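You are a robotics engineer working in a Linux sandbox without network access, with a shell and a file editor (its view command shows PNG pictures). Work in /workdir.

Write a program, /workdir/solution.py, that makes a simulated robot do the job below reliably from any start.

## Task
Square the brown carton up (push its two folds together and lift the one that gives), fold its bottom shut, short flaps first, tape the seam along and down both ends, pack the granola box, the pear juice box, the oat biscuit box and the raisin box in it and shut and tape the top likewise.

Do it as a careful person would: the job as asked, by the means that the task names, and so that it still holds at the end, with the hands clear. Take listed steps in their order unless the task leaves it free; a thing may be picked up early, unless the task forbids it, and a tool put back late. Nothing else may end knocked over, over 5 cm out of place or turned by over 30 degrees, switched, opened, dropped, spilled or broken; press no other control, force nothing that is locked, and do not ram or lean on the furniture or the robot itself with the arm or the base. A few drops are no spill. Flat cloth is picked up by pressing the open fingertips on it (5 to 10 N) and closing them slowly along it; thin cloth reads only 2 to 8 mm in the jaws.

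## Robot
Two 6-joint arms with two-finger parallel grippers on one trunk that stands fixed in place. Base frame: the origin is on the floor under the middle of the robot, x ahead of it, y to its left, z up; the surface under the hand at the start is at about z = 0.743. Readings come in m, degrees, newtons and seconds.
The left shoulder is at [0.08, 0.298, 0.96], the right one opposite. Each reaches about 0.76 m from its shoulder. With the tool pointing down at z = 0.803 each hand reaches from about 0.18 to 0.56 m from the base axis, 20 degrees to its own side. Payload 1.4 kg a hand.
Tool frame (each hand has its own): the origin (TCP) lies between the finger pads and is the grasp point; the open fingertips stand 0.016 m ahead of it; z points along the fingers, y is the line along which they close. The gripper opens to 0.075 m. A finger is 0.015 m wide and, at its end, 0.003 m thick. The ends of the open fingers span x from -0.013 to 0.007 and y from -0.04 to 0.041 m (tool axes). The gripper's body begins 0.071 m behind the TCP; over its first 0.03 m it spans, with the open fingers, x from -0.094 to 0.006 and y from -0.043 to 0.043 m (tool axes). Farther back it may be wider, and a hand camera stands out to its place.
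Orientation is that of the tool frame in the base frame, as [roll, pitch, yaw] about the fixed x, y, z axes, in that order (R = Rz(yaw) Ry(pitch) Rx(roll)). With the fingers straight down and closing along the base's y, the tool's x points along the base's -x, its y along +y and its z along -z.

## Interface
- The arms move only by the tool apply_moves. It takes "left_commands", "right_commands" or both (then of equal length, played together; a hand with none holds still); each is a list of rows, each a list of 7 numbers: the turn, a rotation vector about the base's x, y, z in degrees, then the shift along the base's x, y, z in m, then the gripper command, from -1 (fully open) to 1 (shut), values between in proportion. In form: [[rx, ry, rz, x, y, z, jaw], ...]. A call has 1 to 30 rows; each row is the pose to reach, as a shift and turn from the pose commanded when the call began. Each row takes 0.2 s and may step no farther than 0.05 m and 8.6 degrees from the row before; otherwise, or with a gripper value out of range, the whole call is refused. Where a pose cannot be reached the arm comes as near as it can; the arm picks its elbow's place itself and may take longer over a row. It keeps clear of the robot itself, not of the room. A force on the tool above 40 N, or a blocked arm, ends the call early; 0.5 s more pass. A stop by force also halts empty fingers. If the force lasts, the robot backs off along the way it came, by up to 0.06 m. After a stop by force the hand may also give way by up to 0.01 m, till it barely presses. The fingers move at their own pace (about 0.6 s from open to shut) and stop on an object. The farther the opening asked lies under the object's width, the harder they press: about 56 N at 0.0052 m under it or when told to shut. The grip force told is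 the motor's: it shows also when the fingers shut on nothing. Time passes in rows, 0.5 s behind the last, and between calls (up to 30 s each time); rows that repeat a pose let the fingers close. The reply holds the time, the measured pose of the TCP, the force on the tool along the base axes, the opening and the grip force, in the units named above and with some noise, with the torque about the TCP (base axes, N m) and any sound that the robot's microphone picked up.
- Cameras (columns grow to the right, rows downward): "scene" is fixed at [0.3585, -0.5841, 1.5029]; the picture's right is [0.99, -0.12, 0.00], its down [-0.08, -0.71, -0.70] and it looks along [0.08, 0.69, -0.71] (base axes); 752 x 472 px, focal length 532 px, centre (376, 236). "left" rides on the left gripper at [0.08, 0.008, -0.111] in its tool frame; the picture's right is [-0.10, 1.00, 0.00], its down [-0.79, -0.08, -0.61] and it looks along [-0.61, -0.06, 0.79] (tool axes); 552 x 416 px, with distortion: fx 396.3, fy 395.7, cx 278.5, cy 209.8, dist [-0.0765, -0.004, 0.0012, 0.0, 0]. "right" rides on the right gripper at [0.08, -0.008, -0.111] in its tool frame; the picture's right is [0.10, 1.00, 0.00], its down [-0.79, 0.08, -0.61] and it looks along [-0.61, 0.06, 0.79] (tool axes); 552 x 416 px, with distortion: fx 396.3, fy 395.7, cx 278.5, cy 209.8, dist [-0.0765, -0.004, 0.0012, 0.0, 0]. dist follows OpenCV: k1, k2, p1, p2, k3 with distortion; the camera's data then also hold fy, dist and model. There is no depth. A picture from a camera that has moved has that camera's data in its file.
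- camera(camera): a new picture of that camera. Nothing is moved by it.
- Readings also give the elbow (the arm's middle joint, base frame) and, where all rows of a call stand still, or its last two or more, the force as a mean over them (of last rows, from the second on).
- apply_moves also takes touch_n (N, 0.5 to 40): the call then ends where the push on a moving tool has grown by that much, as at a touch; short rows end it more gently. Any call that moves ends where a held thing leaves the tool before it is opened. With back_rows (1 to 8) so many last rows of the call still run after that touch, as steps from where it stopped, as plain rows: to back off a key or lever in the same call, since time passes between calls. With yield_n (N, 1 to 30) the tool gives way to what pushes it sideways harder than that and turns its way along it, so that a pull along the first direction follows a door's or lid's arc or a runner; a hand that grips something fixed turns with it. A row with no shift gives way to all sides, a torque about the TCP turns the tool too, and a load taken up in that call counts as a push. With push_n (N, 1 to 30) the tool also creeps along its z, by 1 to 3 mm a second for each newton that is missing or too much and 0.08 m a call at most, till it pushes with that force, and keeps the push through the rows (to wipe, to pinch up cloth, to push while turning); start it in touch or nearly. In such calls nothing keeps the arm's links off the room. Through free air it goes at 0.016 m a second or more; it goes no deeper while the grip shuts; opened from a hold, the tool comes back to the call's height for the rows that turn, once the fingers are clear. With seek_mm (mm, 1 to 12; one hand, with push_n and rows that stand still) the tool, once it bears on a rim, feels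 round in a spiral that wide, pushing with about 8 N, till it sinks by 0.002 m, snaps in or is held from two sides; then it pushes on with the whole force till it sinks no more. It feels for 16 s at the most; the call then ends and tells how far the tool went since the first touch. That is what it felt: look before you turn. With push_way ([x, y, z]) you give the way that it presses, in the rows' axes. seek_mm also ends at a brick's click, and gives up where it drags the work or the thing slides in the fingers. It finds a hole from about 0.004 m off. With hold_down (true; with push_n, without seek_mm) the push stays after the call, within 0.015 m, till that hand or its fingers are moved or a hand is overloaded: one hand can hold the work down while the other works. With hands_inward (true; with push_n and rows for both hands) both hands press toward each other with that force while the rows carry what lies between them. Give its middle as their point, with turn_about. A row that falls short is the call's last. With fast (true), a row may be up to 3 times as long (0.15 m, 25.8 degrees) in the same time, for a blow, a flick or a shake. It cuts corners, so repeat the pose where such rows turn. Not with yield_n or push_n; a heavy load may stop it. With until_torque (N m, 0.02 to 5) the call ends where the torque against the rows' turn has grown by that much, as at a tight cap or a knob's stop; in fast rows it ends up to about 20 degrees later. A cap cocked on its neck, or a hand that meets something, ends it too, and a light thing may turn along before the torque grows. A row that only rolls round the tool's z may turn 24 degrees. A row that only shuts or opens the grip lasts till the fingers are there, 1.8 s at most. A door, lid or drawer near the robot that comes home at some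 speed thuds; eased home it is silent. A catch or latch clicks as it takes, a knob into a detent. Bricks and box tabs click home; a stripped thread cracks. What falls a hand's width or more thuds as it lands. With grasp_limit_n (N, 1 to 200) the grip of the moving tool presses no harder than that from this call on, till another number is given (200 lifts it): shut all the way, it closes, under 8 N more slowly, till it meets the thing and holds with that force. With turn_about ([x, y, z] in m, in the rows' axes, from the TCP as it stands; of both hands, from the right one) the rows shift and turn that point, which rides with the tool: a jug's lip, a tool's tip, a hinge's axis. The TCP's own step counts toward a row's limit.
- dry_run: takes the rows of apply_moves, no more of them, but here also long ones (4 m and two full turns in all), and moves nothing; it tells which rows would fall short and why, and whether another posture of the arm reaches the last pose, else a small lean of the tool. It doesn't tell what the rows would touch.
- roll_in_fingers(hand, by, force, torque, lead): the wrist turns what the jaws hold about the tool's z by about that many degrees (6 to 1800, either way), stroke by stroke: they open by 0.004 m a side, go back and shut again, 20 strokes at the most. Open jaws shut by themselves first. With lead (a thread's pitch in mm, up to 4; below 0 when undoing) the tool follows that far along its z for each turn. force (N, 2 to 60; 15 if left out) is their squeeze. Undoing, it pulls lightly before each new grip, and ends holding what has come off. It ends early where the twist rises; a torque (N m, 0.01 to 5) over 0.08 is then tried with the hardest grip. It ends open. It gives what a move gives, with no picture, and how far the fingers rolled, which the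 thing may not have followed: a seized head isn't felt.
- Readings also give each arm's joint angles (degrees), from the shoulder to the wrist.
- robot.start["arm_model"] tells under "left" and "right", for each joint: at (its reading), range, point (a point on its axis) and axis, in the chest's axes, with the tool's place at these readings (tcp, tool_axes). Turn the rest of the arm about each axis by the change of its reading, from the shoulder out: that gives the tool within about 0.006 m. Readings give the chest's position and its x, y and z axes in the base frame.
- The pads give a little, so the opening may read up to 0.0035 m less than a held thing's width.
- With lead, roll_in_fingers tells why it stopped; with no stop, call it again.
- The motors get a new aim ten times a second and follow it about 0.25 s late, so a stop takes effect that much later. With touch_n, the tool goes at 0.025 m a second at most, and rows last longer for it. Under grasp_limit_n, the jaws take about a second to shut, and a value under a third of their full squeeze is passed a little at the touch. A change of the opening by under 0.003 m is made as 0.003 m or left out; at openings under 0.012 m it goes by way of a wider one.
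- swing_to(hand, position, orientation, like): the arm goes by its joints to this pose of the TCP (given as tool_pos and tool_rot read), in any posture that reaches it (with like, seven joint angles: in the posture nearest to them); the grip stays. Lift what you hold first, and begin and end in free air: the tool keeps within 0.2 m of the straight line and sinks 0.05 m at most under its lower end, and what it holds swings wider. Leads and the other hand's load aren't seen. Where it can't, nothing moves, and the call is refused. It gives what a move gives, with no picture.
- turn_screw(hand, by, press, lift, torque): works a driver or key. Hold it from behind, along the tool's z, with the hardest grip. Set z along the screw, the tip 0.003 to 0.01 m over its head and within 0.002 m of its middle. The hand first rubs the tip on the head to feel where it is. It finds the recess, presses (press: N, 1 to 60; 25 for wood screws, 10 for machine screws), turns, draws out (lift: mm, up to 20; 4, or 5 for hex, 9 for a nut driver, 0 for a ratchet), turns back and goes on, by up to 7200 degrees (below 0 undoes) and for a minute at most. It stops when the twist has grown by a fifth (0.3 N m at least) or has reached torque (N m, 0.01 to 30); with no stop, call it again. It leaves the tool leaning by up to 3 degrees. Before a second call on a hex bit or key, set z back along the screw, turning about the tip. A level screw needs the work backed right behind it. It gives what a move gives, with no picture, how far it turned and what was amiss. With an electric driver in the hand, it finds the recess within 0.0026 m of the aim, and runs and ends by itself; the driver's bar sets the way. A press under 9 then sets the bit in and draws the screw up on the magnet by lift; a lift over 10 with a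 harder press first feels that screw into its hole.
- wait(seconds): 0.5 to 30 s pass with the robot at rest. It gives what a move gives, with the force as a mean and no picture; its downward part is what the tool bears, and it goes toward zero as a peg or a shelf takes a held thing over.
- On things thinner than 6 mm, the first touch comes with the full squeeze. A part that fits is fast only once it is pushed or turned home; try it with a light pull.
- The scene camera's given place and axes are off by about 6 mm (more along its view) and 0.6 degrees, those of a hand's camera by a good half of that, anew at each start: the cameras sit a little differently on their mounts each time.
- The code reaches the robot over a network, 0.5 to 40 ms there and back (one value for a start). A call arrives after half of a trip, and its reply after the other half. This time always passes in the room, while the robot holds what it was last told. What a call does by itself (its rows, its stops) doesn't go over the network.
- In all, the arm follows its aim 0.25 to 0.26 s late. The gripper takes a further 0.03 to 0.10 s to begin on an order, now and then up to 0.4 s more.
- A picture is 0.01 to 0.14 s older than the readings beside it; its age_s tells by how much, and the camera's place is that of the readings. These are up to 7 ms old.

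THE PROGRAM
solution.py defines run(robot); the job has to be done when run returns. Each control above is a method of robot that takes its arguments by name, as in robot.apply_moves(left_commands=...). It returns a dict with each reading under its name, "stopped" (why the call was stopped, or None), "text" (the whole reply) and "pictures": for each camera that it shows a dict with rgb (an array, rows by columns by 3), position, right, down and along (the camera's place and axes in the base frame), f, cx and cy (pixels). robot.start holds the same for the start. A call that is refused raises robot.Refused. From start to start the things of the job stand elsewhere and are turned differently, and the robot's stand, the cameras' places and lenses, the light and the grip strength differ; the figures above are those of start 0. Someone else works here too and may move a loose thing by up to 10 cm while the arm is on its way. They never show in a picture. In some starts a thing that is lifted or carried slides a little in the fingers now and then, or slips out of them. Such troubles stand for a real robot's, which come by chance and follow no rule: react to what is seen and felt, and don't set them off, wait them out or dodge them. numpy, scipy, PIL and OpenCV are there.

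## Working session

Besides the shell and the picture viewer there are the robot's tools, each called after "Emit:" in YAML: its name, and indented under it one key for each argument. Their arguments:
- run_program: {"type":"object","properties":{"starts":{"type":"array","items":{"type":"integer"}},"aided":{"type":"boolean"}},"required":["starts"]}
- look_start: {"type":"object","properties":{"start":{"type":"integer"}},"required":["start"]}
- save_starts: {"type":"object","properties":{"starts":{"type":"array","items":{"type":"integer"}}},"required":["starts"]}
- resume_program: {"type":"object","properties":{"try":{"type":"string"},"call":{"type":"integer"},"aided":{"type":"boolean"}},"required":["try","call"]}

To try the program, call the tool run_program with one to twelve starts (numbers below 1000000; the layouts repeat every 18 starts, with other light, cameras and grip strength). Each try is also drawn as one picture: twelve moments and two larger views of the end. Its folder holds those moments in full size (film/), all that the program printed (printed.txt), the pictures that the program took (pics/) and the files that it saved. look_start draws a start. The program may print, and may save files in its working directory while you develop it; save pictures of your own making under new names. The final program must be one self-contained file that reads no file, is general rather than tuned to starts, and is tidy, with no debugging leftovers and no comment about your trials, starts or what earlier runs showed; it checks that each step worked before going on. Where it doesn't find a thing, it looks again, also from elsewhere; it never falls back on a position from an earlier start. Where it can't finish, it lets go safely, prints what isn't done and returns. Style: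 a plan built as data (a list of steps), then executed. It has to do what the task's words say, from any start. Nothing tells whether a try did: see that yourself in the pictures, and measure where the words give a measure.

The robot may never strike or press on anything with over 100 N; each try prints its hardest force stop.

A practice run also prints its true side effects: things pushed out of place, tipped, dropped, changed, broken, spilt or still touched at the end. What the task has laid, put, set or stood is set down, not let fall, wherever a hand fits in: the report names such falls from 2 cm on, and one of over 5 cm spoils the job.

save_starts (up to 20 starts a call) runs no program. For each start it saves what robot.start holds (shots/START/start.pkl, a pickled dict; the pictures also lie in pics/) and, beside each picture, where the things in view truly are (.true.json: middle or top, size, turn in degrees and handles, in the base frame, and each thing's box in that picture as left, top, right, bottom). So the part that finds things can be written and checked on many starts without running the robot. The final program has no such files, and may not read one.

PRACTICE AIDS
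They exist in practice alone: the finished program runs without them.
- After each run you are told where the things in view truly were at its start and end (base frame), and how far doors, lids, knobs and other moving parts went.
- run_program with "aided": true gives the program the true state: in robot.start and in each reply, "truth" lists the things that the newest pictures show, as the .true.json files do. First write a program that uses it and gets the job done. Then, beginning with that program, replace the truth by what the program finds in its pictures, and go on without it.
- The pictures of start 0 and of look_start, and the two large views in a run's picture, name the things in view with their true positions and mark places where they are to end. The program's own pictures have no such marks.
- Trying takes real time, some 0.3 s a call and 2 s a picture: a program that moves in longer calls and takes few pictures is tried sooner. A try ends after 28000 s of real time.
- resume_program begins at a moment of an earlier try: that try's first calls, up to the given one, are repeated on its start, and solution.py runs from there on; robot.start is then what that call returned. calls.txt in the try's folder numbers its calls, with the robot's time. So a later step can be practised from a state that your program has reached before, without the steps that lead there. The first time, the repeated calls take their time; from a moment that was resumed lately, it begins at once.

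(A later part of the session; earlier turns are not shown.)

```bash
cd /workdir && cat src/c_view.py src/d_things.py
```

```text
# ---------------------------------------------------------------- pictures

# Outlines of the two fingers in the left hand's picture, shut and fully open.
FINGERS_SHUT = np.array([[(283, 160), (268, 205), (190, 315), (185, 350), (292, 350)],
                         [(283, 160), (298, 205), (378, 315), (392, 350), (288, 350)]])
FINGERS_OPEN = np.array([[(175, 180), (148, 215), (40, 325), (25, 350), (182, 350)],
                         [(387, 160), (420, 200), (530, 290), (552, 350), (405, 350)]])
TO_TONES = np.array([[0.35, 0.45, 0.2], [1, -1, 0], [0, 1, -1]], np.float32)


class View:
    """A picture with its camera. Its tones are logarithms: brightness, red over green, green over blue."""

    def __init__(self, camera, picture, opening=0.0, balls=None):
        self.camera, self.balls = camera, balls
        self.place = vec(*picture['position'])
        self.axes = unit(np.array([picture[k] for k in ('right', 'down', 'along')], float)).T
        self.focal = vec(picture['f'], picture.get('fy', picture['f']))
        self.middle = vec(picture['cx'], picture['cy']) - 0.5
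        self.k1, self.k2 = picture.get('dist', (0, 0))[:2]
        smooth = cv2.GaussianBlur(np.asarray(picture['rgb'], np.float32), (0, 0), 0.8)
        self.tones = np.log(smooth + 10) @ TO_TONES.T
        self.free = np.ones(smooth.shape[:2], np.uint8)
        if camera in SIDE:
            self.free[342:] = 0
            for finger in FINGERS_SHUT + (FINGERS_OPEN - FINGERS_SHUT) * opening / FULL_OPENING:
                outline = np.int32([(278 + (u - 278) * SIDE[camera], v) for u, v in finger])
                cv2.fillPoly(self.free, [outline], 0)
                cv2.polylines(self.free, [outline], True, 0, 26)

    def pose(self, error):
        """The camera's place and axes with an error (turn, shift; in its own axes) taken into account."""
        pivot = vec(0, -0.005, 0.137) * (self.camera in SIDE)
        axes = self.axes @ from_rotvec(error[:3])
        return self.place + self.axes @ (pivot + error[3:]) - axes @ pivot, axes

    def correct(self, error):
        self.place, self.axes = self.pose(error)

    def project(self, points, error=None):
        place, axes = (self.place, self.axes) if error is None else self.pose(error)
        local = (points - place) @ axes
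        xy = local[..., :2] / np.maximum(local[..., 2:], 0.01)
        r = np.minimum(np.sum(xy ** 2, axis=-1, keepdims=True), 2.5)
        return self.middle + self.focal * xy * (1 + self.k1 * r + self.k2 * r * r)

    def at_height(self, pixels, z):
        """Where the rays through pixels meet a level plane."""
        xy = seen = (pixels - self.middle) / self.focal
        for _ in range(4):
            r = np.sum(xy ** 2, axis=-1, keepdims=True)
            xy = seen / (1 + self.k1 * r + self.k2 * r * r)
        rays = xy @ self.axes[:, :2].T + self.axes[:, 2]
        return self.place + rays * (z - self.place[2]) / np.minimum(rays[..., 2:], -0.02)

    def shows(self, points):
        """Which points lie in the picture and are not hidden by the robot."""
        flat = points.reshape(-1, 3)
        u, v = np.rint(np.clip(self.project(flat), -9, 9999)).astype(int).T
        rows, columns = self.free.shape
        shown = (u > 2) & (v > 2) & (u < columns - 3) & (v < rows - 3)
        shown[shown] = self.free[v[shown], u[shown]]
        if self.balls is not None:
            rays, centres = flat[shown] - self.place, self.balls[:, :3] - self.place
            length = np.linalg.norm(rays, axis=1, keepdims=True)
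            along = rays / length @ centres.T
            hit = np.sum(centres ** 2, axis=1) - along ** 2 < (self.balls[:, 3] + 0.012) ** 2
            shown[shown] = ~np.any(hit & (along > 0) & (along < length), axis=1)
        return shown.reshape(points.shape[:-1])


def sample(image, pixels):
    return cv2.remap(image, np.float32(pixels), None, cv2.INTER_LINEAR, borderMode=cv2.BORDER_REPLICATE)


def panel(corner, side, other_side):
    return np.array([corner, corner + side, corner + side + other_side, corner + other_side])


def behind(panels, eye, points, margin=0.004):
    """Which points are hidden from the eye by one of the rectangular panels."""
    corner, a, b = panels[:, 0], panels[:, 1] - panels[:, 0], panels[:, 3] - panels[:, 0]
    normal, rays = np.cross(a, b), points - eye
    share = np.sum((corner - eye) * normal, axis=1) / (rays @ normal.T + 1e-15)
    hit = eye + rays[:, None] * share[..., None] - corner
    inside = [np.abs(np.sum(hit * side, axis=-1) / np.sum(side * side, axis=-1) - 0.5) < 0.5 for side in (a, b)]
    ahead = (1 - share) * np.linalg.norm(rays, axis=1, keepdims=True) > margin
    return np.any(inside[0] & inside[1] & (share > 0) & ahead, axis=1)


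class Edges:
    """Short pieces of the panels' edges that a view shows, each with the steps in tone found across it."""

    def __init__(self, view, panels, error, likeness, reach):
        self.view = view
        starts, ends = panels.reshape(-1, 3), np.roll(panels, -1, axis=1).reshape(-1, 3)
        length = np.linalg.norm(view.project(starts, error) - view.project(ends, error), axis=1)
        count = np.clip(np.rint(length / 20), 1, 9).astype(int) * (length > 7)
        edge = np.repeat(np.arange(len(count)), count)
        share = np.concatenate([(np.arange(n) + 0.5) / max(n, 1) for n in count])
        spread = share[:, None] + np.linspace(-0.4, 0.4, 7) / count[edge, None]
        points = starts[edge, None] + (ends - starts)[edge, None] * spread[..., None]
        moved = copy.copy(view)
        moved.correct(error)
        probes = points[:, ::3].reshape(-1, 3)
        seen = (moved.shows(probes) & ~behind(panels, moved.place, probes)).reshape(-1, 3).all(axis=1)
        middles = points[:, 3]
        twin = np.triu(np.linalg.norm(middles[:, None] - middles, axis=-1) < 0.003, 1)
        seen &= ~np.any(twin & seen[:, None], axis=0)
        self.edge, self.share = edge[seen], share[seen]
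        self.normal, self.found, self.weight = np.zeros((0, 2)), np.zeros((0, 4)), np.zeros((0, 4))
        if seen.any():
            self.search(moved.project(points[seen]), moved.project(panels.mean(axis=1))[self.edge // 4], likeness, reach)

    def search(self, pixels, inner, likeness, reach):
        way = pixels[:, -1] - pixels[:, 0]
        normal = way[:, ::-1] * (1, -1) / np.linalg.norm(way, axis=1, keepdims=True)
        self.normal = normal * np.where(np.sum(normal * (pixels[:, 3] - inner), axis=1) < 0, -1, 1)[:, None]
        offsets = np.arange(-reach - 4, reach + 5)
        grid = (pixels[:, :, None] + self.normal[:, None, None] * offsets[:, None]).reshape(-1, len(offsets), 2)
        tones = sample(self.view.tones, grid).reshape(len(pixels), 7, -1, 3).mean(axis=1)
        free = sample(self.view.free, grid).reshape(len(pixels), 7, -1).min(axis=1)[:, 4:-4]
        step = np.linalg.norm((tones[:, 4:-2] + tones[:, 5:-1] - tones[:, 2:-4] - tones[:, 1:-5]) * (0.5, 1, 1), axis=-1)
        before, here, after = step[:, :-2], step[:, 1:-1], step[:, 2:]
        weight = (here > before) * (here >= after) * free * here ** 2 / (here ** 2 + 0.16 ** 2)
        weight = weight * (0.15 + 0.85 * likeness(tones[:, 1:-7]))
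        exact = offsets[4:-4] + np.clip(0.5 * (after - before) / np.maximum(2 * here - before - after, 1e-6), -0.5, 0.5)
        best = np.argsort(-weight, axis=1)[:, :4]
        self.weight = np.take_along_axis(weight, best, axis=1)
        self.found = np.take_along_axis(exact, best, axis=1) + np.sum(pixels[:, 3] * self.normal, axis=1, keepdims=True)

    def expected(self, panels, error):
        start, end = panels.reshape(-1, 3)[self.edge], np.roll(panels, -1, axis=1).reshape(-1, 3)[self.edge]
        return np.sum(self.view.project(start + (end - start) * self.share[:, None], error) * self.normal, axis=1)


@dataclass
class Fit:
    values: np.ndarray      # the model's parameters
    errors: np.ndarray      # the pose error of each view
    support: float          # the share of the expected edges that were found
    evidence: float         # how many pieces of edge were found


def agree(slopes, found, weight, trials, blurs):
    """Pull trial solutions toward the nearest steps in tone; gives the best one and how well each piece fits."""
    for blur in blurs:
        miss = found - (trials @ slopes.T)[..., None]
        match = weight * np.exp(-0.5 * (miss / blur) ** 2)
        total = match.sum(axis=-1)
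        score = np.log(0.25 + np.minimum(total, 1)).sum(axis=1) - 0.5 * np.sum(trials ** 2, axis=1)
        keep = np.argsort(-score)[:24]
        trust = match[keep] / (0.25 + total[keep, :, None]) / blur ** 2
        normal = (slopes.T * trust.sum(axis=-1)[:, None]) @ slopes + np.eye(slopes.shape[1])
        trials = np.linalg.solve(normal, (np.sum(trust * found, axis=-1) @ slopes)[..., None])[..., 0]
    return trials[0], np.minimum(total[keep[0]], 1)


def fit_model(views, model, start, doubt, view_doubt, likeness):
    """Fit model(values) -> panels to the edges in views, along with the views' own pose errors.

    doubt is the standard deviation of each value; view_doubt maps unit unknowns to the views' errors.
    """
    count = len(start)
    scale = linalg.block_diag(np.diag(doubt), view_doubt)
    origin = np.r_[start, np.zeros(6 * len(views))]
    nudges = np.r_[np.asarray(doubt) * 0.01 + 1e-9, np.tile(np.repeat([0.01, 1e-4], 3), len(views))]
    unknown, match = np.zeros(scale.shape[1]), np.zeros(1)
    for reach, tries, blurs in ((36, 500, (9, 8, 7, 6, 5, 4, 3, 2.5, 2, 2)), (14, 60, (5, 4, 3, 2, 1.5, 1.5)),
                                (5, 0, (2, 1.5, 1.5))):
        x = origin + scale @ unknown
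        panels, errors = model(x[:count]), x[count:].reshape(-1, 6)
        edges = [Edges(view, panels, error, likeness, reach) for view, error in zip(views, errors)]
        now = [e.expected(panels, error) for e, error in zip(edges, errors)]
        if sum(map(len, now)) < 4:
            return Fit(x[:count], errors, 0.0, 0.0)
        nudged = [model(x[:count] + nudge) for nudge in np.diag(nudges[:count])]
        by_value = np.vstack([np.array([e.expected(p, error) - n for p in nudged]).T
                              for e, error, n in zip(edges, errors, now)])
        by_error = linalg.block_diag(*[np.array([e.expected(panels, error + d) - n for d in np.diag(nudges[-6:])]).T
                                       for e, error, n in zip(edges, errors, now)])
        slopes = np.hstack([by_value, by_error]) / nudges @ scale
        found = np.vstack([e.found for e in edges]) + (slopes @ unknown - np.concatenate(now))[:, None]
        scatter = np.random.default_rng(0).normal(0, reach / 36, (tries, len(unknown)))
        unknown, match = agree(slopes, found, np.vstack([e.weight for e in edges]),
                               np.vstack([unknown, unknown + scatter]), blurs)
    x = origin + scale @ unknown
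    return Fit(x[:count], x[count:].reshape(-1, 6), float(match.mean()), float(match.sum()))

# ---------------------------------------------------------------- the things and how they look

LENGTH, WIDTH, HEIGHT, FLAP = 0.244, 0.174, 0.101, 0.085     # the carton, between its creases
CARD = 0.0035
FLAT, GUN, LEAFLET = 'flat carton', 'tape gun', 'leaflet'
BOXES = ['granola box', 'pear juice box', 'oat biscuit box', 'raisin box']
SIZE = {'granola box': vec(0.095, 0.055, 0.036), 'pear juice box': vec(0.09, 0.05, 0.036),
        'oat biscuit box': vec(0.10, 0.052, 0.03), 'raisin box': vec(0.07, 0.048, 0.024),
        FLAT: vec(0.41, 0.27, 0.013), GUN: vec(0.307, 0.125, 0.058), LEAFLET: vec(0.42, 0.193, 0.265)}
# Parts of the gun as it lies on its side: x runs from the handle to the head, y toward the roll.
HANDLE, HANDLE_SIZE = vec(-0.09, -0.0185, 0.029), vec(0.125, 0.022, 0.026)
ROLL, ROLL_RADIUS, HUB_RADIUS = vec(0.032, 0.0075, 0.029), 0.055, 0.037
ROLLER, ROLLER_RADIUS = vec(0.141, -0.05, 0.029), 0.0125
# Lowest and highest tones, measured from the tone of the table.
COLOUR = {'table': [(-0.45, -0.06, -0.075), (0.3, 0.075, 0.1)],
          'card': [(-1.9, 0.08, 0.05), (0.0, 0.36, 0.5)],
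          FLAT: [(-0.85, 0.11, 0.12), (-0.1, 0.27, 0.38)],
          GUN: [(-2, 0.5, -0.18), (0.3, 2, 0.2)],
          'granola box': [(-2, 0.2, 0.66), (0.3, 0.6, 2)],
          'pear juice box': [(-2, -1, 0.1), (0.3, -0.16, 2)],
          'oat biscuit box': [(-2, -1, -1), (0.3, -0.15, -0.32)],
          'raisin box': [(-2, 0.22, -1.2), (0.3, 1.2, -0.24)]}


def looks_like(name, tones):
    low, high = COLOUR[name]
    return np.all((tones > low) & (tones < high), axis=-1)


def cuboid(block):
    """The top and the four sides of a block."""
    x, y, z = (block.R * block.size).T
    low = block.centre - (x + y + z) / 2
    return np.array([panel(low + z, x, y), panel(low, x, z), panel(low, y, z), panel(low + y, x, z), panel(low + x, y, z)])


def rim(centre, radius):
    """A level circle, made of narrow panels."""
    corners = [centre + 1.01 * radius * Rz(a)[:, 0] for a in np.linspace(0, 360, 17)]
    return np.array([panel(a, b - a, 0.0005 * np.cross(UP, unit(b - a))) for a, b in zip(corners, corners[1:])])


@dataclass
class Thing:
    """Something that lies on the table; place is the middle of its underside."""
    name: str
    place: np.ndarray
    yaw: float

    def at(self, local):
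        return self.place + local @ Rz(self.yaw).T

    def blocks(self):
        size, R = SIZE[self.name], Rz(self.yaw)
        if self.name == GUN:
            return [Block(self.at(HANDLE), R, HANDLE_SIZE), Block(self.at(ROLL), R, vec(0.1, 0.1, 0.058)),
                    Block(self.at(ROLLER + vec(-0.025, 0.015, 0)), R, vec(0.075, 0.055, 0.058))]
        if self.name == LEAFLET:
            return [Block(self.at(vec(0, -0.02, 0.13)), R @ Rx(-30), vec(0.42, 0.01, 0.305)),
                    Block(self.at(vec(0, 0.04, 0.07)), R, vec(0.36, 0.11, 0.14))]
        return [Block(self.at(UP * size / 2), R, size)]

    def panels(self):
        if self.name == FLAT:
            return self.at(np.array([panel(vec(-0.205, -0.132, 0.007), vec(0.166, 0, 0.005), 0.264 * EY),
                                     panel(vec(-0.033, -0.1355, 0.013), 0.236 * EX, 0.271 * EY)]))
        if self.name == LEAFLET:
            return self.at(panel(vec(-0.21, -0.0965, 0.003), 0.42 * EX, vec(0, 0.153, 0.26)))[None]
        if self.name == GUN:
            rims = [rim(self.at(ROLL + 0.025 * UP), radius) for radius in (ROLL_RADIUS, HUB_RADIUS)]
            return np.concatenate([cuboid(self.blocks()[0]), *rims])
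        return cuboid(self.blocks()[0])

    def covers(self, points, margin=0.0):
        """Which points of the plan lie on the thing's coloured parts."""
        local = ((points - self.place) @ Rz(self.yaw))[..., :2]
        if self.name == GUN:
            return (np.all(np.abs(local - HANDLE[:2]) < HANDLE_SIZE[:2] / 2 + 0.005 + margin, axis=-1)
                    | (np.linalg.norm(local - ROLL[:2], axis=-1) < HUB_RADIUS + margin))
        return np.all(np.abs(local) < SIZE[self.name][:2] / 2 + margin, axis=-1)


CELL = 0.005
PLAN = np.stack(np.meshgrid(np.arange(-0.1, 1.15, CELL), np.arange(-1.0, 0.9, CELL), 0.0, indexing='ij'), axis=-1)[:, :, 0]


def top_view(views, name, z):
    """For each cell of the plan at height z, the share of the views that see a colour there, and their number."""
    cells = PLAN + z * UP
    votes, count = np.zeros((2, *PLAN.shape[:2]), np.float32)
    for view in views:
        shown = view.shows(cells)
        votes += shown * looks_like(name, sample(view.tones, view.project(cells)))
        count += shown
    return votes / np.maximum(count, 1), count


def best_overlay(name, inside, around, z, yaws):
    """The thing laid where its outline best separates the map `inside` from the map `around`."""
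    half = int(np.linalg.norm(SIZE[name][:2]) / 2 / CELL) + 6
    local = PLAN[:2 * half + 1, :2 * half + 1] - PLAN[half, half]
    results = []
    for yaw in yaws:
        thing = Thing(name, ZERO, yaw)
        body = thing.covers(local)
        border = thing.covers(local, 0.025) & ~body
        score = (cv2.filter2D(inside, -1, np.float32(body / body.sum() - 0.5 * border / border.sum()))
                 + cv2.filter2D(around, -1, np.float32(0.5 * border / border.sum() - 0.5 * body / body.sum())))
        results.append((score.max(), Thing(name, PLAN.reshape(-1, 3)[score.argmax()] + z * UP, yaw)))
    return max(results, key=lambda result: result[0])


def table_top(evidence, z):
    """The rectangle of the plan that holds the most evidence of being table."""
    points, weights = PLAN[::2, ::2].reshape(-1, 3), evidence[::2, ::2].ravel()
    marks, results = np.arange(-1.5, 1.5, 0.01), []
    for yaw in range(-44, 46):
        local = points @ Rz(yaw)
        middle = np.average(local, axis=0, weights=weights > 0.5)
        spans = [(middle[0] - 0.15, middle[0] + 0.05), None]
        for axis in (1, 0, 1):
            band = (local[:, 1 - axis] > spans[1 - axis][0]) & (local[:, 1 - axis] < spans[1 - axis][1])
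            total = np.r_[0, np.cumsum(np.histogram(local[band, axis], marks, weights=weights[band] - 0.02)[0])]
            end = np.argmax(total - np.minimum.accumulate(total))
            begin = end - np.argmin(total[end::-1])
            spans[axis] = marks[begin], marks[end]
        results.append((total[end] - total[begin], yaw, np.array(spans + [(z - 0.2, z)])))
    _, yaw, spans = max(results, key=lambda result: result[0])
    return Block(Rz(yaw) @ spans.mean(axis=1), Rz(yaw), spans[:, 1] - spans[:, 0])


def patches(view, name, z):
    """Patches of a box's colour that lie on the table: (area, pixel, whether all of it is in view), largest first."""
    mask = cv2.morphologyEx(np.uint8(looks_like(name, view.tones)) * view.free, cv2.MORPH_OPEN, np.ones((2, 2)))
    count, labels = cv2.connectedComponents(cv2.dilate(mask, np.ones((11, 11))))
    found, table = [], looks_like('table', view.tones)
    for label in np.argsort(-np.bincount(labels[mask > 0], minlength=count))[:min(count - 1, 6)]:
        hull = cv2.convexHull(np.argwhere((labels == label) & (mask > 0))[:, ::-1])[:, 0]
        ground = view.at_height(hull, z)
        area = cv2.contourArea(np.float32(ground[:, :2]))
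        ring = ground.mean(axis=0) + np.array([Rz(a)[:, 0] for a in range(0, 360, 10)]) * 0.085
        on_table = sample(np.uint8(table), view.project(ring)[None])[0][view.shows(ring)]
        if 0.0006 < area < 0.016 and on_table.sum() > 0.25 * len(on_table) and ground[:, 0].mean() < 0.95:
            whole = view.shows(view.at_height(hull + 3 * np.sign(hull - hull.mean(axis=0)), z)).all()
            found.append((area, (hull.min(axis=0) + hull.max(axis=0)) / 2, whole))
    return sorted(found, key=lambda patch: -patch[0])


class Eyes:
    """The three cameras, with what has been learnt of their colour cast and their pose errors."""

    def __init__(self):
        self.white = {camera: np.zeros(3, np.float32) for camera in ('scene', *SIDE)}
        self.error = {camera: np.zeros(6) for camera in self.white}

    def adjust(self, view):
        view.tones -= self.white[view.camera]
        view.correct(self.error[view.camera])
        return view

    @staticmethod
    def doubt(views, shared=0.0):
        """Each view's pose is a little off on its own; `shared` adds the error that a camera has in all its views."""
        own = [np.repeat((1.6, 0.003) if view.camera in SIDE else (0.15, 0.002), 3) for view in views]
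        columns = [np.diag(np.concatenate(own))]
        for camera in sorted({view.camera for view in views}) if shared else ():
            size = shared * np.repeat((3.0, 0.002) if camera in SIDE else (0.45, 0.0045), 3)
            columns.append(np.vstack([np.diag(size) * (view.camera == camera) for view in views]))
        return np.hstack(columns)

    def learn_white(self, views, z):
        cells = PLAN[80:170:2, 100:260:2].reshape(-1, 3) + z * UP
        for camera in self.white:
            tones = np.vstack([sample(view.tones, view.project(cells)[None])[0][view.shows(cells)]
                               for view in views if view.camera == camera])
            if len(tones) > 100:
                low, high = np.percentile(tones[:, 0], (78, 96))
                self.white[camera] = np.median(tones[(tones[:, 0] >= low) & (tones[:, 0] <= high)], axis=0)
        for view in views:
            view.tones -= self.white[view.camera]

    def align_on_boxes(self, views, z):
        """Rough places of the boxes, and rough errors of the views, from the middles of their colours."""
        sightings = [(i, name, *found[0][1:]) for i, view in enumerate(views) for name in BOXES
                     if (found := patches(view, name, z + 0.02))]
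        names = [name for name in BOXES if any(s[1] == name for s in sightings)]
        first = [np.median([views[i].at_height(pixel, z + 0.02)[:2] for i, n, pixel, _ in sightings if n == name], axis=0)
                 for name in names]
        doubt = self.doubt(views, 1.0)

        def split(x):
            return (dict(zip(names, np.c_[x[doubt.shape[1]:].reshape(-1, 2), [z] * len(names)])),
                    (doubt @ x[:doubt.shape[1]]).reshape(-1, 6))

        def misses(x):
            places, errors = split(x)
            off = np.array([(views[i].project(places[name] + 0.02 * UP, errors[i]) - pixel) / (4 if whole else 20)
                            for i, name, pixel, whole in sightings]).ravel()
            return np.r_[off / (1 + off ** 2 / 4) ** 0.35, x[:doubt.shape[1]]]

        start = np.r_[np.zeros(doubt.shape[1]), np.ravel(first)]
        return split(optimize.least_squares(misses, start, x_scale='jac', max_nfev=15).x)

    def fit_things(self, views, things, spread=(0.01, 4.0), rise=0.001, shared=0.0):
        """Things moved to where their edges are seen; they rise or sink together."""
        def moved(x):
            return [Thing(t.name, t.place + vec(dx, dy, x[0]), t.yaw + turn)
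                    for t, (dx, dy, turn) in zip(things, x[1:].reshape(-1, 3))]

        fit = fit_model(views, lambda x: np.concatenate([t.panels() for t in moved(x)]), np.zeros(1 + 3 * len(things)),
                        [rise] + [spread[0], spread[0], spread[1]] * len(things), self.doubt(views, shared),
                        lambda tones: ~looks_like('table', np.maximum(tones, (-0.4, -9, -9))))
        return moved(fit.values), fit

    def best_of(self, views, guesses, spread):
        results = [self.fit_things(views, [guess], spread) for guess in guesses]
        things, fit = max(results, key=lambda result: result[1].evidence * result[1].support)
        return things[0], fit

    def survey(self, views, z):
        """Everything on the table, and the table's outline; learns the cameras' errors on the way."""
        self.learn_white(views, z)
        places, rough = self.align_on_boxes(views, z)
        for view, error in zip(views, rough):
            view.correct(error)
        things = []
        for name, place in places.items():
            near = sorted((v for v in views if v.shows(place)), key=lambda v: np.linalg.norm(v.place - place))[:4]
            if near:
                things.append(self.best_of(near, [Thing(name, place, yaw) for yaw in range(0, 180, 30)], (0.008, 10))[0])
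        bare = top_view(views, 'table', z)[0]
        score, flat = best_overlay(FLAT, top_view(views, FLAT, z + 0.01)[0], bare, z, range(-160, 20, 4))
        if score > 0.5:
            things.append(self.best_of(views, [flat, replace(flat, yaw=flat.yaw + 180)], (0.01, 3))[0])
        if not things:
            return {}, None
        things, fit = self.fit_things(views, things, (0.005, 2), 0.006, 0.3)
        z = things[0].place[2]
        for view, error in zip(views, fit.errors):
            view.correct(error)
        for camera in self.error:
            self.error[camera] = np.mean([e for v, e in zip(views, rough + fit.errors) if v.camera == camera], axis=0)
        bare, seen = top_view(views, 'table', z)
        score, gun = best_overlay(GUN, top_view(views, GUN, z + 0.047)[0], 0 * bare, z, range(0, 360, 6))
        if score > 0.3:
            things.append(self.best_of(views, [gun], (0.008, 5))[0])
        known = np.any([thing.covers(PLAN, 0.0 if thing.name == FLAT else 0.03) for thing in things], axis=0)
        table = table_top(np.where(known, 0.3, (2 * bare - 1) * np.minimum(seen, 2) / 2), z)
        strange = np.float32((1 - bare) * (seen > 0) * ~known * (table.distance(PLAN + table.centre * UP) < -0.015))
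        score, leaflet = best_overlay(LEAFLET, strange, bare, z, heading(table.R[:, 0]) - vec(82, 90, 98))
        if score > 0.2:
            guesses = [replace(leaflet, place=leaflet.at(vec(x, y, 0))) for x in (-0.06, 0, 0.06) for y in (-0.04, 0)]
            things.append(self.best_of(views, guesses, (0.02, 5))[0])
        return {thing.name: thing for thing in things}, table
```

```bash
cd /workdir && cat src/e_carton.py src/f_bench.py src/g_shift.py src/h_square.py
```

```text
# ---------------------------------------------------------------- the carton

WALLS = {'near': 180, 'far': 0, 'left': 90, 'right': -90}       # where each wall faces, in the carton's axes
LONG_FLAPS = ('near', 'far')
FOLDED_FLAT = -88.0


@dataclass
class Carton:
    """The carton's own x runs across it, y along its seam and z toward the end that is being closed."""
    place: np.ndarray             # on the table, under the middle of its body
    yaw: float = 0.0              # 0 with the seam running from the robot's right to its left
    tip: float = -90.0            # 0 with that end up, -90 with it toward the robot, -180 with it down
    skew: float = FOLDED_FLAT     # 0 when it is square
    based: bool = False           # whether the other end is taped shut
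    flaps: dict = field(default_factory=lambda: dict.fromkeys(WALLS, 0.0))     # 0 open, 90 shut

    @property
    def flat(self):
        return self.skew < -80

    @property
    def R(self):
        return Rz(self.yaw) @ Ry(self.tip)

    @property
    def centre(self):
        below = HEIGHT / 2 + (CARD / 2 if self.based and self.tip >= -90 else FLAP)
        across = WIDTH / 2 * cos(self.skew) + CARD / 2
        return self.place + UP * (below * abs(cos(self.tip)) + across * abs(sin(self.tip)))

    def at(self, x, y, z):
        return self.centre + turned(self.R, vec(x, y, z))

    def folded(self, **angles):
        return replace(self, flaps={**self.flaps, **angles})

    def toward(self, goal, shift, turn):
        return replace(self, place=self.place + (goal.place - self.place) * shift,
                       yaw=self.yaw + (goal.yaw - self.yaw) * turn, tip=self.tip + (goal.tip - self.tip) * turn)

    def wall(self, name):
        """In the carton's axes: a wall's middle, its normal, half its breadth, and the way to its upper crease."""
        if name in LONG_FLAPS:
            side = cos(WALLS[name])
            return side * WIDTH / 2 * Rz(self.skew)[:, 0], side * EX, LENGTH / 2 * EY, HEIGHT / 2 * UP
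        along, out, _ = Rz(self.skew).T
        return SIDE[name] * LENGTH / 2 * EY, SIDE[name] * out, WIDTH / 2 * along, (HEIGHT / 2 - CARD) * UP

    def on_flap(self, name, angle, radius, along=0.0):
        """A point on the outside of a flap that stands at an angle, and the flap's normal."""
        middle, out, half, up = self.wall(name)
        normal = out * cos(angle) + UP * sin(angle)
        local = middle + up + unit(half) * along + (UP * cos(angle) - out * sin(angle)) * radius + normal * CARD / 2
        return self.centre + self.R @ local, self.R @ normal

    def panels(self):
        """For each wall: itself, its flap at the end being closed, and its other flap."""
        parts = []
        for name, angle in self.flaps.items():
            middle, out, half, up = self.wall(name)
            crease = half - 0.003 * unit(half)
            parts += [panel(middle - half - up, 2 * half, 2 * up),
                      panel(middle - crease + up, 2 * crease, FLAP * (UP * cos(angle) - out * sin(angle))),
                      panel(middle - crease - up, 2 * crease, -FLAP * (out if self.based else UP))]
        return self.centre + np.array(parts) @ self.R.T

    def blocks(self, solid=True):
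        if self.flat:
            return [replace(Thing(FLAT, self.place, self.yaw - 90).blocks()[0], touchable=True)]
        blocks = [Block(self.centre, self.R, vec(WIDTH * cos(self.skew), LENGTH, HEIGHT), True)] if solid else []
        for a, b, c, d in self.panels():
            x, y = unit(b - a), unit(d - a)
            blocks.append(Block((a + c) / 2, np.array([x, y, np.cross(x, y)]).T, vec(norm(b - a), norm(d - a), CARD), True))
        return blocks

    def half_extent(self):
        """Half the size of its footprint, across and along the seam."""
        across = HEIGHT / 2 + FLAP if self.tip == -90 else WIDTH / 2
        return vec(across, LENGTH / 2 + WIDTH / 2 * abs(sin(self.skew)), 0)

    def footprint(self):
        return Block(self.place, Rz(self.yaw), 2 * self.half_extent() + UP)

    def outline(self):
        x, y = combinations(np.linspace(-1, 1, 7), np.linspace(-1, 1, 11))
        return self.place + turned(Rz(self.yaw), vec(x, y, 0) * self.half_extent())

    def fitted(self, views, doubt, view_doubt):
        """The carton moved and folded to where its edges are seen; doubt is for place, yaw, skew and flaps."""
        def changed(x):
            return replace(self, place=self.place + x[:3], yaw=self.yaw + x[3], skew=self.skew + x[4],
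                           flaps={name: angle + by for (name, angle), by in zip(self.flaps.items(), x[5:])})

        place, yaw, skew, flaps = doubt
        fit = fit_model(views, lambda x: changed(x).panels(), np.zeros(9), [place, place, 0.002, yaw, skew] + [flaps] * 4,
                        view_doubt, lambda tones: looks_like('card', tones))
        return changed(fit.values), fit


# ---------------------------------------------------------------- the bench: what is where

NOMINAL_TABLE = 0.74
SURVEY_AZIMUTHS = [(50, 45), (20, 15), (-10, -20), (-35, -55), (-60, -85), (-42, 30)]


class Bench:
    """The robot, its eyes and what they have found."""

    def __init__(self, api):
        self.robot, self.eyes = Robot(api), Eyes()
        self.things, self.table, self.carton, self.gun_home = {}, None, None, None
        self.z = NOMINAL_TABLE
        self.stations, self.packed = {}, {}

    def surroundings(self, *without):
        """Blocks for the table and the things on it, apart from the carton."""
        top = Block(vec(0.5, 0, self.z - 0.25), np.eye(3), vec(3, 3, 0.5), touchable=True)
        return [top] + [block for name, thing in self.things.items() if name not in without for block in thing.blocks()]

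    def obstacles(self, *without):
        return self.surroundings(*without) + (self.carton.blocks() if self.carton else [])

    def view(self, camera):
        robot = self.robot
        balls = [np.c_[arm.balls(arm.q)[:2]] for hand, arm in robot.arms.items() if hand != camera]
        opening = robot.opening(camera) if camera in SIDE else 0.0
        return self.eyes.adjust(View(camera, robot.picture(camera), opening, np.vstack(balls)))

    def trust_camera(self, hand, error):
        """A hand's camera is off because the hand is: from now on, aim the hand accordingly."""
        camera_axes = np.array([[-0.10, -0.79, -0.61], [1.0, -0.08, -0.06], [0.0, -0.61, 0.79]])
        mirror = vec(1, SIDE[hand], 1)[:, None] * vec(SIDE[hand], 1, 1)
        self.robot.arms[hand].twist = from_rotvec(camera_axes * mirror @ error[:3])

    def lookout(self, hand, target, aside=0.0):
        """A pose high above the table from which a hand's camera sees the target past its fingers."""
        azimuth = heading(target - ARM_BASE[hand]) + aside
        aims = self.robot.arms[hand].aim_at(vec(azimuth, -15, np.arange(72, 114, 3), 85, 0, 0))
        sight = unit(target - aims.p - aims.R @ CAMERA)
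        return aims[np.argmax(np.sum(sight * (aims.R @ vec(-0.48, 0, 0.88)), axis=-1))]

    def survey(self):
        """Look the whole table over, and learn how the cameras and the hands are off."""
        robot, views = self.robot, []
        self.eyes, aside = Eyes(), robot.random.uniform(-5, 5)
        for hand in SIDE:
            self.trust_camera(hand, self.eyes.error[hand])
        for azimuths in SURVEY_AZIMUTHS:
            robot.travel(self.obstacles(), 0.0, **{hand: robot.arms[hand].aim_at(vec(azimuth + aside, -8, 103, 85, 0, 0))
                                                   for hand, azimuth in zip(SIDE, azimuths)})
            views += [self.view(hand) for hand in SIDE] + [self.view('scene') for _ in range(azimuths[1] in (45, -85))]
        things, self.table = self.eyes.survey(views, self.z)
        missing = [name for name in (FLAT, GUN, *BOXES) if name not in things]
        if missing:
            raise Failed(f'not found: {", ".join(missing)}')
        flat = things.pop(FLAT)
        self.things, self.z, self.gun_home = things, flat.place[2], things[GUN]
        self.carton = Carton(flat.place, wrap(flat.yaw + 90))
        for hand in SIDE:
            self.trust_camera(hand, self.eyes.error[hand])

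    def fit_carton(self, views, guess, doubt):
        if not guess.flat:
            return guess.fitted(views, doubt, self.eyes.doubt(views))
        (flat,), fit = self.eyes.fit_things(views, [Thing(FLAT, guess.place, guess.yaw - 90)], doubt[:2])
        return replace(guess, place=flat.place, yaw=flat.yaw + 90), fit

    def glance(self, doubt, guesses=None, cameras=('left', 'right', 'scene')):
        """Find the carton in pictures taken from where the hands are; it may have been pushed some way."""
        views = [self.view(camera) for camera in cameras]
        guesses = guesses or [self.carton]
        results = [self.fit_carton(views, guess, doubt) for guess in guesses]
        carton, fit = max(results, key=lambda result: result[1].evidence * result[1].support)
        if fit.support < (0.6 if carton.flat else 0.45):
            results += [self.fit_carton(views, replace(guesses[0], place=guesses[0].place + vec(x, y, 0), yaw=yaw),
                                        (0.025, 10, *doubt[2:]))
                        for x, y, yaw in zip(*combinations((-0.07, 0, 0.07), (-0.07, 0, 0.07), guesses[0].yaw + vec(-20, 0, 20)))]
            carton, fit = max(results, key=lambda result: result[1].evidence * result[1].support)
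        if fit.support < 0.38:
            raise Failed('the carton does not look as expected')
        self.carton = replace(carton, place=carton.place * LEVEL + self.z * UP)
        return views, fit

    def look(self, doubt=(0.02, 6, 2, 6), guesses=None):
        """Draw both hands back and find the carton."""
        self.robot.travel(self.obstacles(), FULL_OPENING, **{hand: self.lookout(hand, self.carton.centre) for hand in SIDE})
        self.glance(doubt, guesses)
        return self.carton

    def find(self, name, hand):
        """Find a thing in a picture from where a hand is."""
        views = [self.view(hand), self.view('scene')]
        (thing,), fit = self.eyes.fit_things(views, [self.things[name]], (0.012, 6))
        self.things[name] = replace(thing, place=thing.place * LEVEL + self.z * UP)
        print('   find', name, round(fit.support, 2), errs_of(self))
        return self.things[name]


# ---------------------------------------------------------------- moving the carton between two fingertips

ENOUGH = 0.02       # room to spare beyond which one posture is as good as another


def side_of(carton, bearing):
    """Where a fingertip meets the side of the carton that faces a bearing, and which way it pushes."""
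    height = 0.0 if carton.flat else carton.centre[2] - carton.place[2] + 0.02 * abs(cos(carton.tip))
    return (carton.place + Rz(carton.yaw) @ (direction(bearing) * carton.half_extent()) + height * UP,
            -direction(carton.yaw + bearing))


def two_tip_hold(bench, path, bearing):
    """The best way for both hands to hold the carton along a path, the left one on the side facing a bearing."""
    robot, stages, least = bench.robot, [{} for _ in path], 1.0
    swivel, dip, roll, share = combinations(range(-90, 91, 30), (25, 40, 55, 70, 85), range(-90, 91, 30), (0, 0.5, 1))
    for hand, facing in (('left', bearing), ('right', bearing + 180)):
        tests = []
        for carton, stage in zip(path, stages):
            spot, inward = side_of(carton, facing)
            azimuth = path[0].yaw + facing + 180 + swivel + share * (carton.yaw - path[0].yaw)
            other = robot.arms['left'].joints(stage['left'])[0] if stage else None
            tests.append((Aim(spot, slant(azimuth, dip, roll), inward), bench.surroundings() + carton.blocks(), other))
        ends = [(aims.shifted(0.03 * (UP - aims.force)), *rest) for aims, *rest in (tests[0], tests[-1])]
        spare = robot.comfort(hand, tests + ends, 0.0)
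        # A tip that leans into its push rises as the wrist gives, and would slip over a flat carton.
        awkward = np.abs(cos(swivel) * sin(2 * dip)) / 100 if path[0].flat else np.abs(dip - 50) / 30000
        best = np.argmax(np.minimum(spare, ENOUGH) - awkward - np.abs(swivel) / 30000)
        least = min(least, spare[best])
        for stage, (aims, *_) in zip(stages, tests):
            stage[hand] = aims[best]
    return least, stages


def miss_between(carton, goal):
    return norm((carton.place - goal.place) * LEVEL) + 0.003 * abs(carton.yaw - goal.yaw)


def plan_shift(bench, goal):
    """The path that brings the carton nearest to the goal in one hold, and the hands' aims along it."""
    start, things = bench.carton, bench.surroundings()[1:]
    spots = [replace(goal, place=goal.place + vec(x, y, 0)) for x, y in ((0, 0), (-0.06, 0), (-0.1, 0.06))]
    paths = [[start.toward(spot, shift * min(1, k * haste), turn * k ** haste) for k in np.linspace(0, 1, 5)]
             for spot in spots for shift, turn, haste in zip(*combinations((1, 0.5), (1, 0.65, 0.35, 0), (1, 2)))]
    options = []
    for path in sorted(paths, key=lambda path: miss_between(path[-1], goal)):
        gaps = [distance_to(things, carton.outline() + 0.01 * UP).min() for carton in path]
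        if (min(gaps) < min(0.008, gaps[0] - 0.003) or bench.table.distance(path[-1].place - 0.1 * UP) > -0.07
                or miss_between(path[-1], goal) > 0.9 * miss_between(start, goal)):
            continue
        for bearing in (90, 0, 180) if start.flat or start.tip != -90 else (90,):
            options.append((*two_tip_hold(bench, path, bearing), path))
            if options[-1][0] > 0.012:
                return options[-1][1:]
    if not options or max(option[0] for option in options) < 0:
        raise Failed('there is no way to slide the carton')
    return max(options, key=lambda option: option[0])[1:]


def each(stage, change):
    return {hand: change(aim) for hand, aim in stage.items()}


def land_on_table(bench, stage):
    """Bring shut fingertips down on the table; gives how far above their aims they come to rest."""
    robot = bench.robot
    robot.travel(bench.obstacles(), 0.0, **each(stage, lambda aim: aim.shifted(0.06 * UP)))
    robot.move(rest=0, **each(stage, lambda aim: aim.shifted(0.022 * UP)))
    robot.move(step=0.005, rest=2, **each(stage, lambda aim: aim.shifted(-0.006 * UP)))
    return {hand: (robot.place(hand) - aim.p) * UP for hand, aim in stage.items()}


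def shift_carton(bench, goal, tolerance=0.03):
    """Slide and turn the carton on the table until it is at the goal."""
    robot = bench.robot
    for _ in range(5):
        if miss_between(bench.carton, goal) < tolerance:
            return
        stages, path = plan_shift(bench, replace(bench.carton, place=goal.place, yaw=goal.yaw))
        flat = bench.carton.flat
        beside = each(stages[0], lambda aim: aim.shifted(-0.028 * aim.force))
        if flat:
            rise = land_on_table(bench, beside)
            stages = [{hand: aim.shifted(rise[hand], aim.force) for hand, aim in stage.items()} for stage in stages]
        else:
            robot.travel(bench.obstacles(), 0.0, **beside)
        squeeze, press = (7, 3 * UP) if flat else (3.5, ZERO)
        held = [each(stage, lambda aim: replace(aim, force=squeeze * aim.force - press)) for stage in stages]
        robot.follow([each(stages[0], lambda aim: replace(aim, force=-press)), held[0]], step=0.005)
        bench.carton = path[-1]
        robot.follow(held[1:], step=0.014, rest=2)
        robot.move(step=0.012, **each(stages[-1], lambda aim: aim.shifted(-0.03 * aim.force)))
        robot.move(rest=0, **each(stages[-1], lambda aim: aim.shifted(0.03 * (UP - aim.force))))
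        bench.look()
    raise Failed('the carton does not stay where it is slid')


# ---------------------------------------------------------------- squaring the carton and turning it

PADDLE = vec(0.006, 0, 0.012)      # the narrow side of the shut fingertips


def at_folds(flat, wall, force=0.0, gap=0.0):
    """Aims at both folds of a carton that lay flat, once its right wall has risen by an angle."""
    R = Rz(flat.yaw)
    left = flat.place + R @ vec(0, 0.207 + gap, 0)
    right = flat.place + R @ vec(0, -0.037 - gap - 0.17 * cos(wall), 0.17 * sin(wall))
    push = unit(left - right) * force
    paddle = Rx(max(-25, 8 - 0.35 * wall)) @ Ry(-0.15 * wall) @ slant(0.2 * max(0, wall - 60) - 75, 90)
    return {'left': Aim(left, R @ slant(-65, 42, -70), -push * LEVEL - 3 * UP * (gap == 0)),
            'right': Aim(right - 0.006 * UP * min(1, wall / 8), R @ paddle, push - 2 * UP * (gap + wall == 0), PADDLE)}


def spring_open(bench, flat):
    """Push the folds together and lift the right one until the carton gives."""
    robot = bench.robot
    rise = land_on_table(bench, at_folds(flat, 0, gap=0.028))

    def stages(*schedule):
        raw = [(wall, at_folds(flat, wall, force)) for wall, force in schedule]
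        return [{hand: aim.shifted(rise[hand] * (hand == 'left' or wall == 0), aim.force) for hand, aim in stage.items()}
                for wall, stage in raw]

    robot.follow(stages(*((0, force) for force in (0, 1, 2, 3, 5, 8))), step=0.005)
    for lift, force in ((8, 30), (12, 33), (16, 36)):
        robot.follow(stages((lift, 10), (lift, force - 10), (lift, force - 5), (lift, force - 2), (lift, force)), step=0.01, rest=3)
        robot.follow(stages((lift + 4, force - 4), (lift + 8, force - 10), (lift + 14, 15), (36, 10)), step=0.012)
        if norm(robot.place('left') - robot.place('right')) < 0.408:
            robot.follow(stages((42, 8), (50, 7), (60, 6), (70, 5), (80, 5), (90, 5), (100, 4)), step=0.012)
            bench.carton = replace(flat, place=flat.place + 0.085 * Rz(flat.yaw)[:, 1], skew=10.0)
            return
        robot.follow(stages((20, 10), (0, 8)), step=0.012)
    raise Failed('the carton does not give')


def set_creases(bench, carton, wall, seconds):
    """Push the lying carton's right wall past upright and hold it, so that it springs back to square."""
    robot, leftward = bench.robot, Rz(carton.yaw)[:, 1]

    def paddle(angle, slide, force=ZERO):
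        flat = replace(carton, place=carton.place + leftward * (slide - 0.085 - WIDTH / 2 * sin(carton.skew)))
        return replace(at_folds(flat, angle)['right'], force=force)

    slide = 0.04 * (wall - 105) / 35
    robot.move(right=[paddle(105 + (wall - 105) * k ** 1.2, slide * k, -7 * UP) for k in np.linspace(0, 1, 5)],
               step=0.012, rest=round(5 * seconds))
    robot.move(right=[paddle(angle, slide) for angle in np.linspace(wall - 5, 70, 5)], step=0.02)
    robot.move(right=robot.aim('right').shifted(0.03 * UP - 0.05 * leftward))
    bench.carton = replace(carton, place=carton.place + leftward * (slide - WIDTH / 2 * sin(carton.skew)), skew=0.0)
    bench.look((0.02, 6, 6, 2), [replace(bench.carton, skew=skew) for skew in (0.0, -15.0)])


def square_up(bench):
    robot = bench.robot
    if bench.carton.flat:
        shift_carton(bench, bench.stations['squaring'])
        spring_open(bench, bench.carton)
        away = Rz(bench.carton.yaw)[:, 1]
        robot.move(left=[robot.aim('left').shifted(by) for by in (0.02 * away + 0.01 * UP, 0.05 * away + 0.07 * UP, 0.15 * away + 0.18 * UP)])
        set_creases(bench, bench.carton, 140, 5)


def flap_pinch(carton, pitch, out=0.0):
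    """The right hand's aim for pinching the far long flap; its fingers are pitched as if the carton were."""
    return Aim(carton.at(WIDTH / 2, 0.06, HEIGHT / 2 + FLAP - 0.022 + out),
               Rz(carton.yaw) @ Ry(pitch) @ Rx(-30) @ Rz(-90), point=ZERO)


def stand_up(bench):
    """Lift the lying carton by its upper flap until it stands with that end up."""
    robot, lying = bench.robot, bench.carton
    station = bench.stations['folding']
    standing = replace(lying, place=station.place, yaw=station.yaw, tip=0.0)
    robot.travel(bench.obstacles(), 0.05, right=flap_pinch(lying, 110, 0.05).shifted(0.008 * UP))
    robot.move(right=flap_pinch(lying, 103), step=0.015)
    robot.grip(right=0.0)
    if not 0.001 < robot.opening('right') < 0.01:
        raise Failed('the flap is not between the fingers')
    start, end = flap_pinch(lying, 103), flap_pinch(standing, 169)
    arc = []
    for k in np.linspace(0.125, 1, 8):
        p = (start.p + (end.p - 0.027 * standing.R[:, 0] - start.p) * k * k) * LEVEL
        height = (end.p[2] - bench.z) * sin(70 * k) + WIDTH * cos(70 * k)
        arc.append(replace(start.toward(end, k), p=p + (bench.z + height) * UP))
    robot.move(right=arc, turn=5, step=0.02, rest=0)
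    bench.carton = standing
    robot.move(right=end.shifted(-0.007 * standing.R[:, 0]), step=0.008, rest=2)
    robot.grip(right=0.05)
    robot.move(right=flap_pinch(standing, 160).shifted(standing.R @ vec(-0.027, -0.05, 0.06)))
    bench.look()
```

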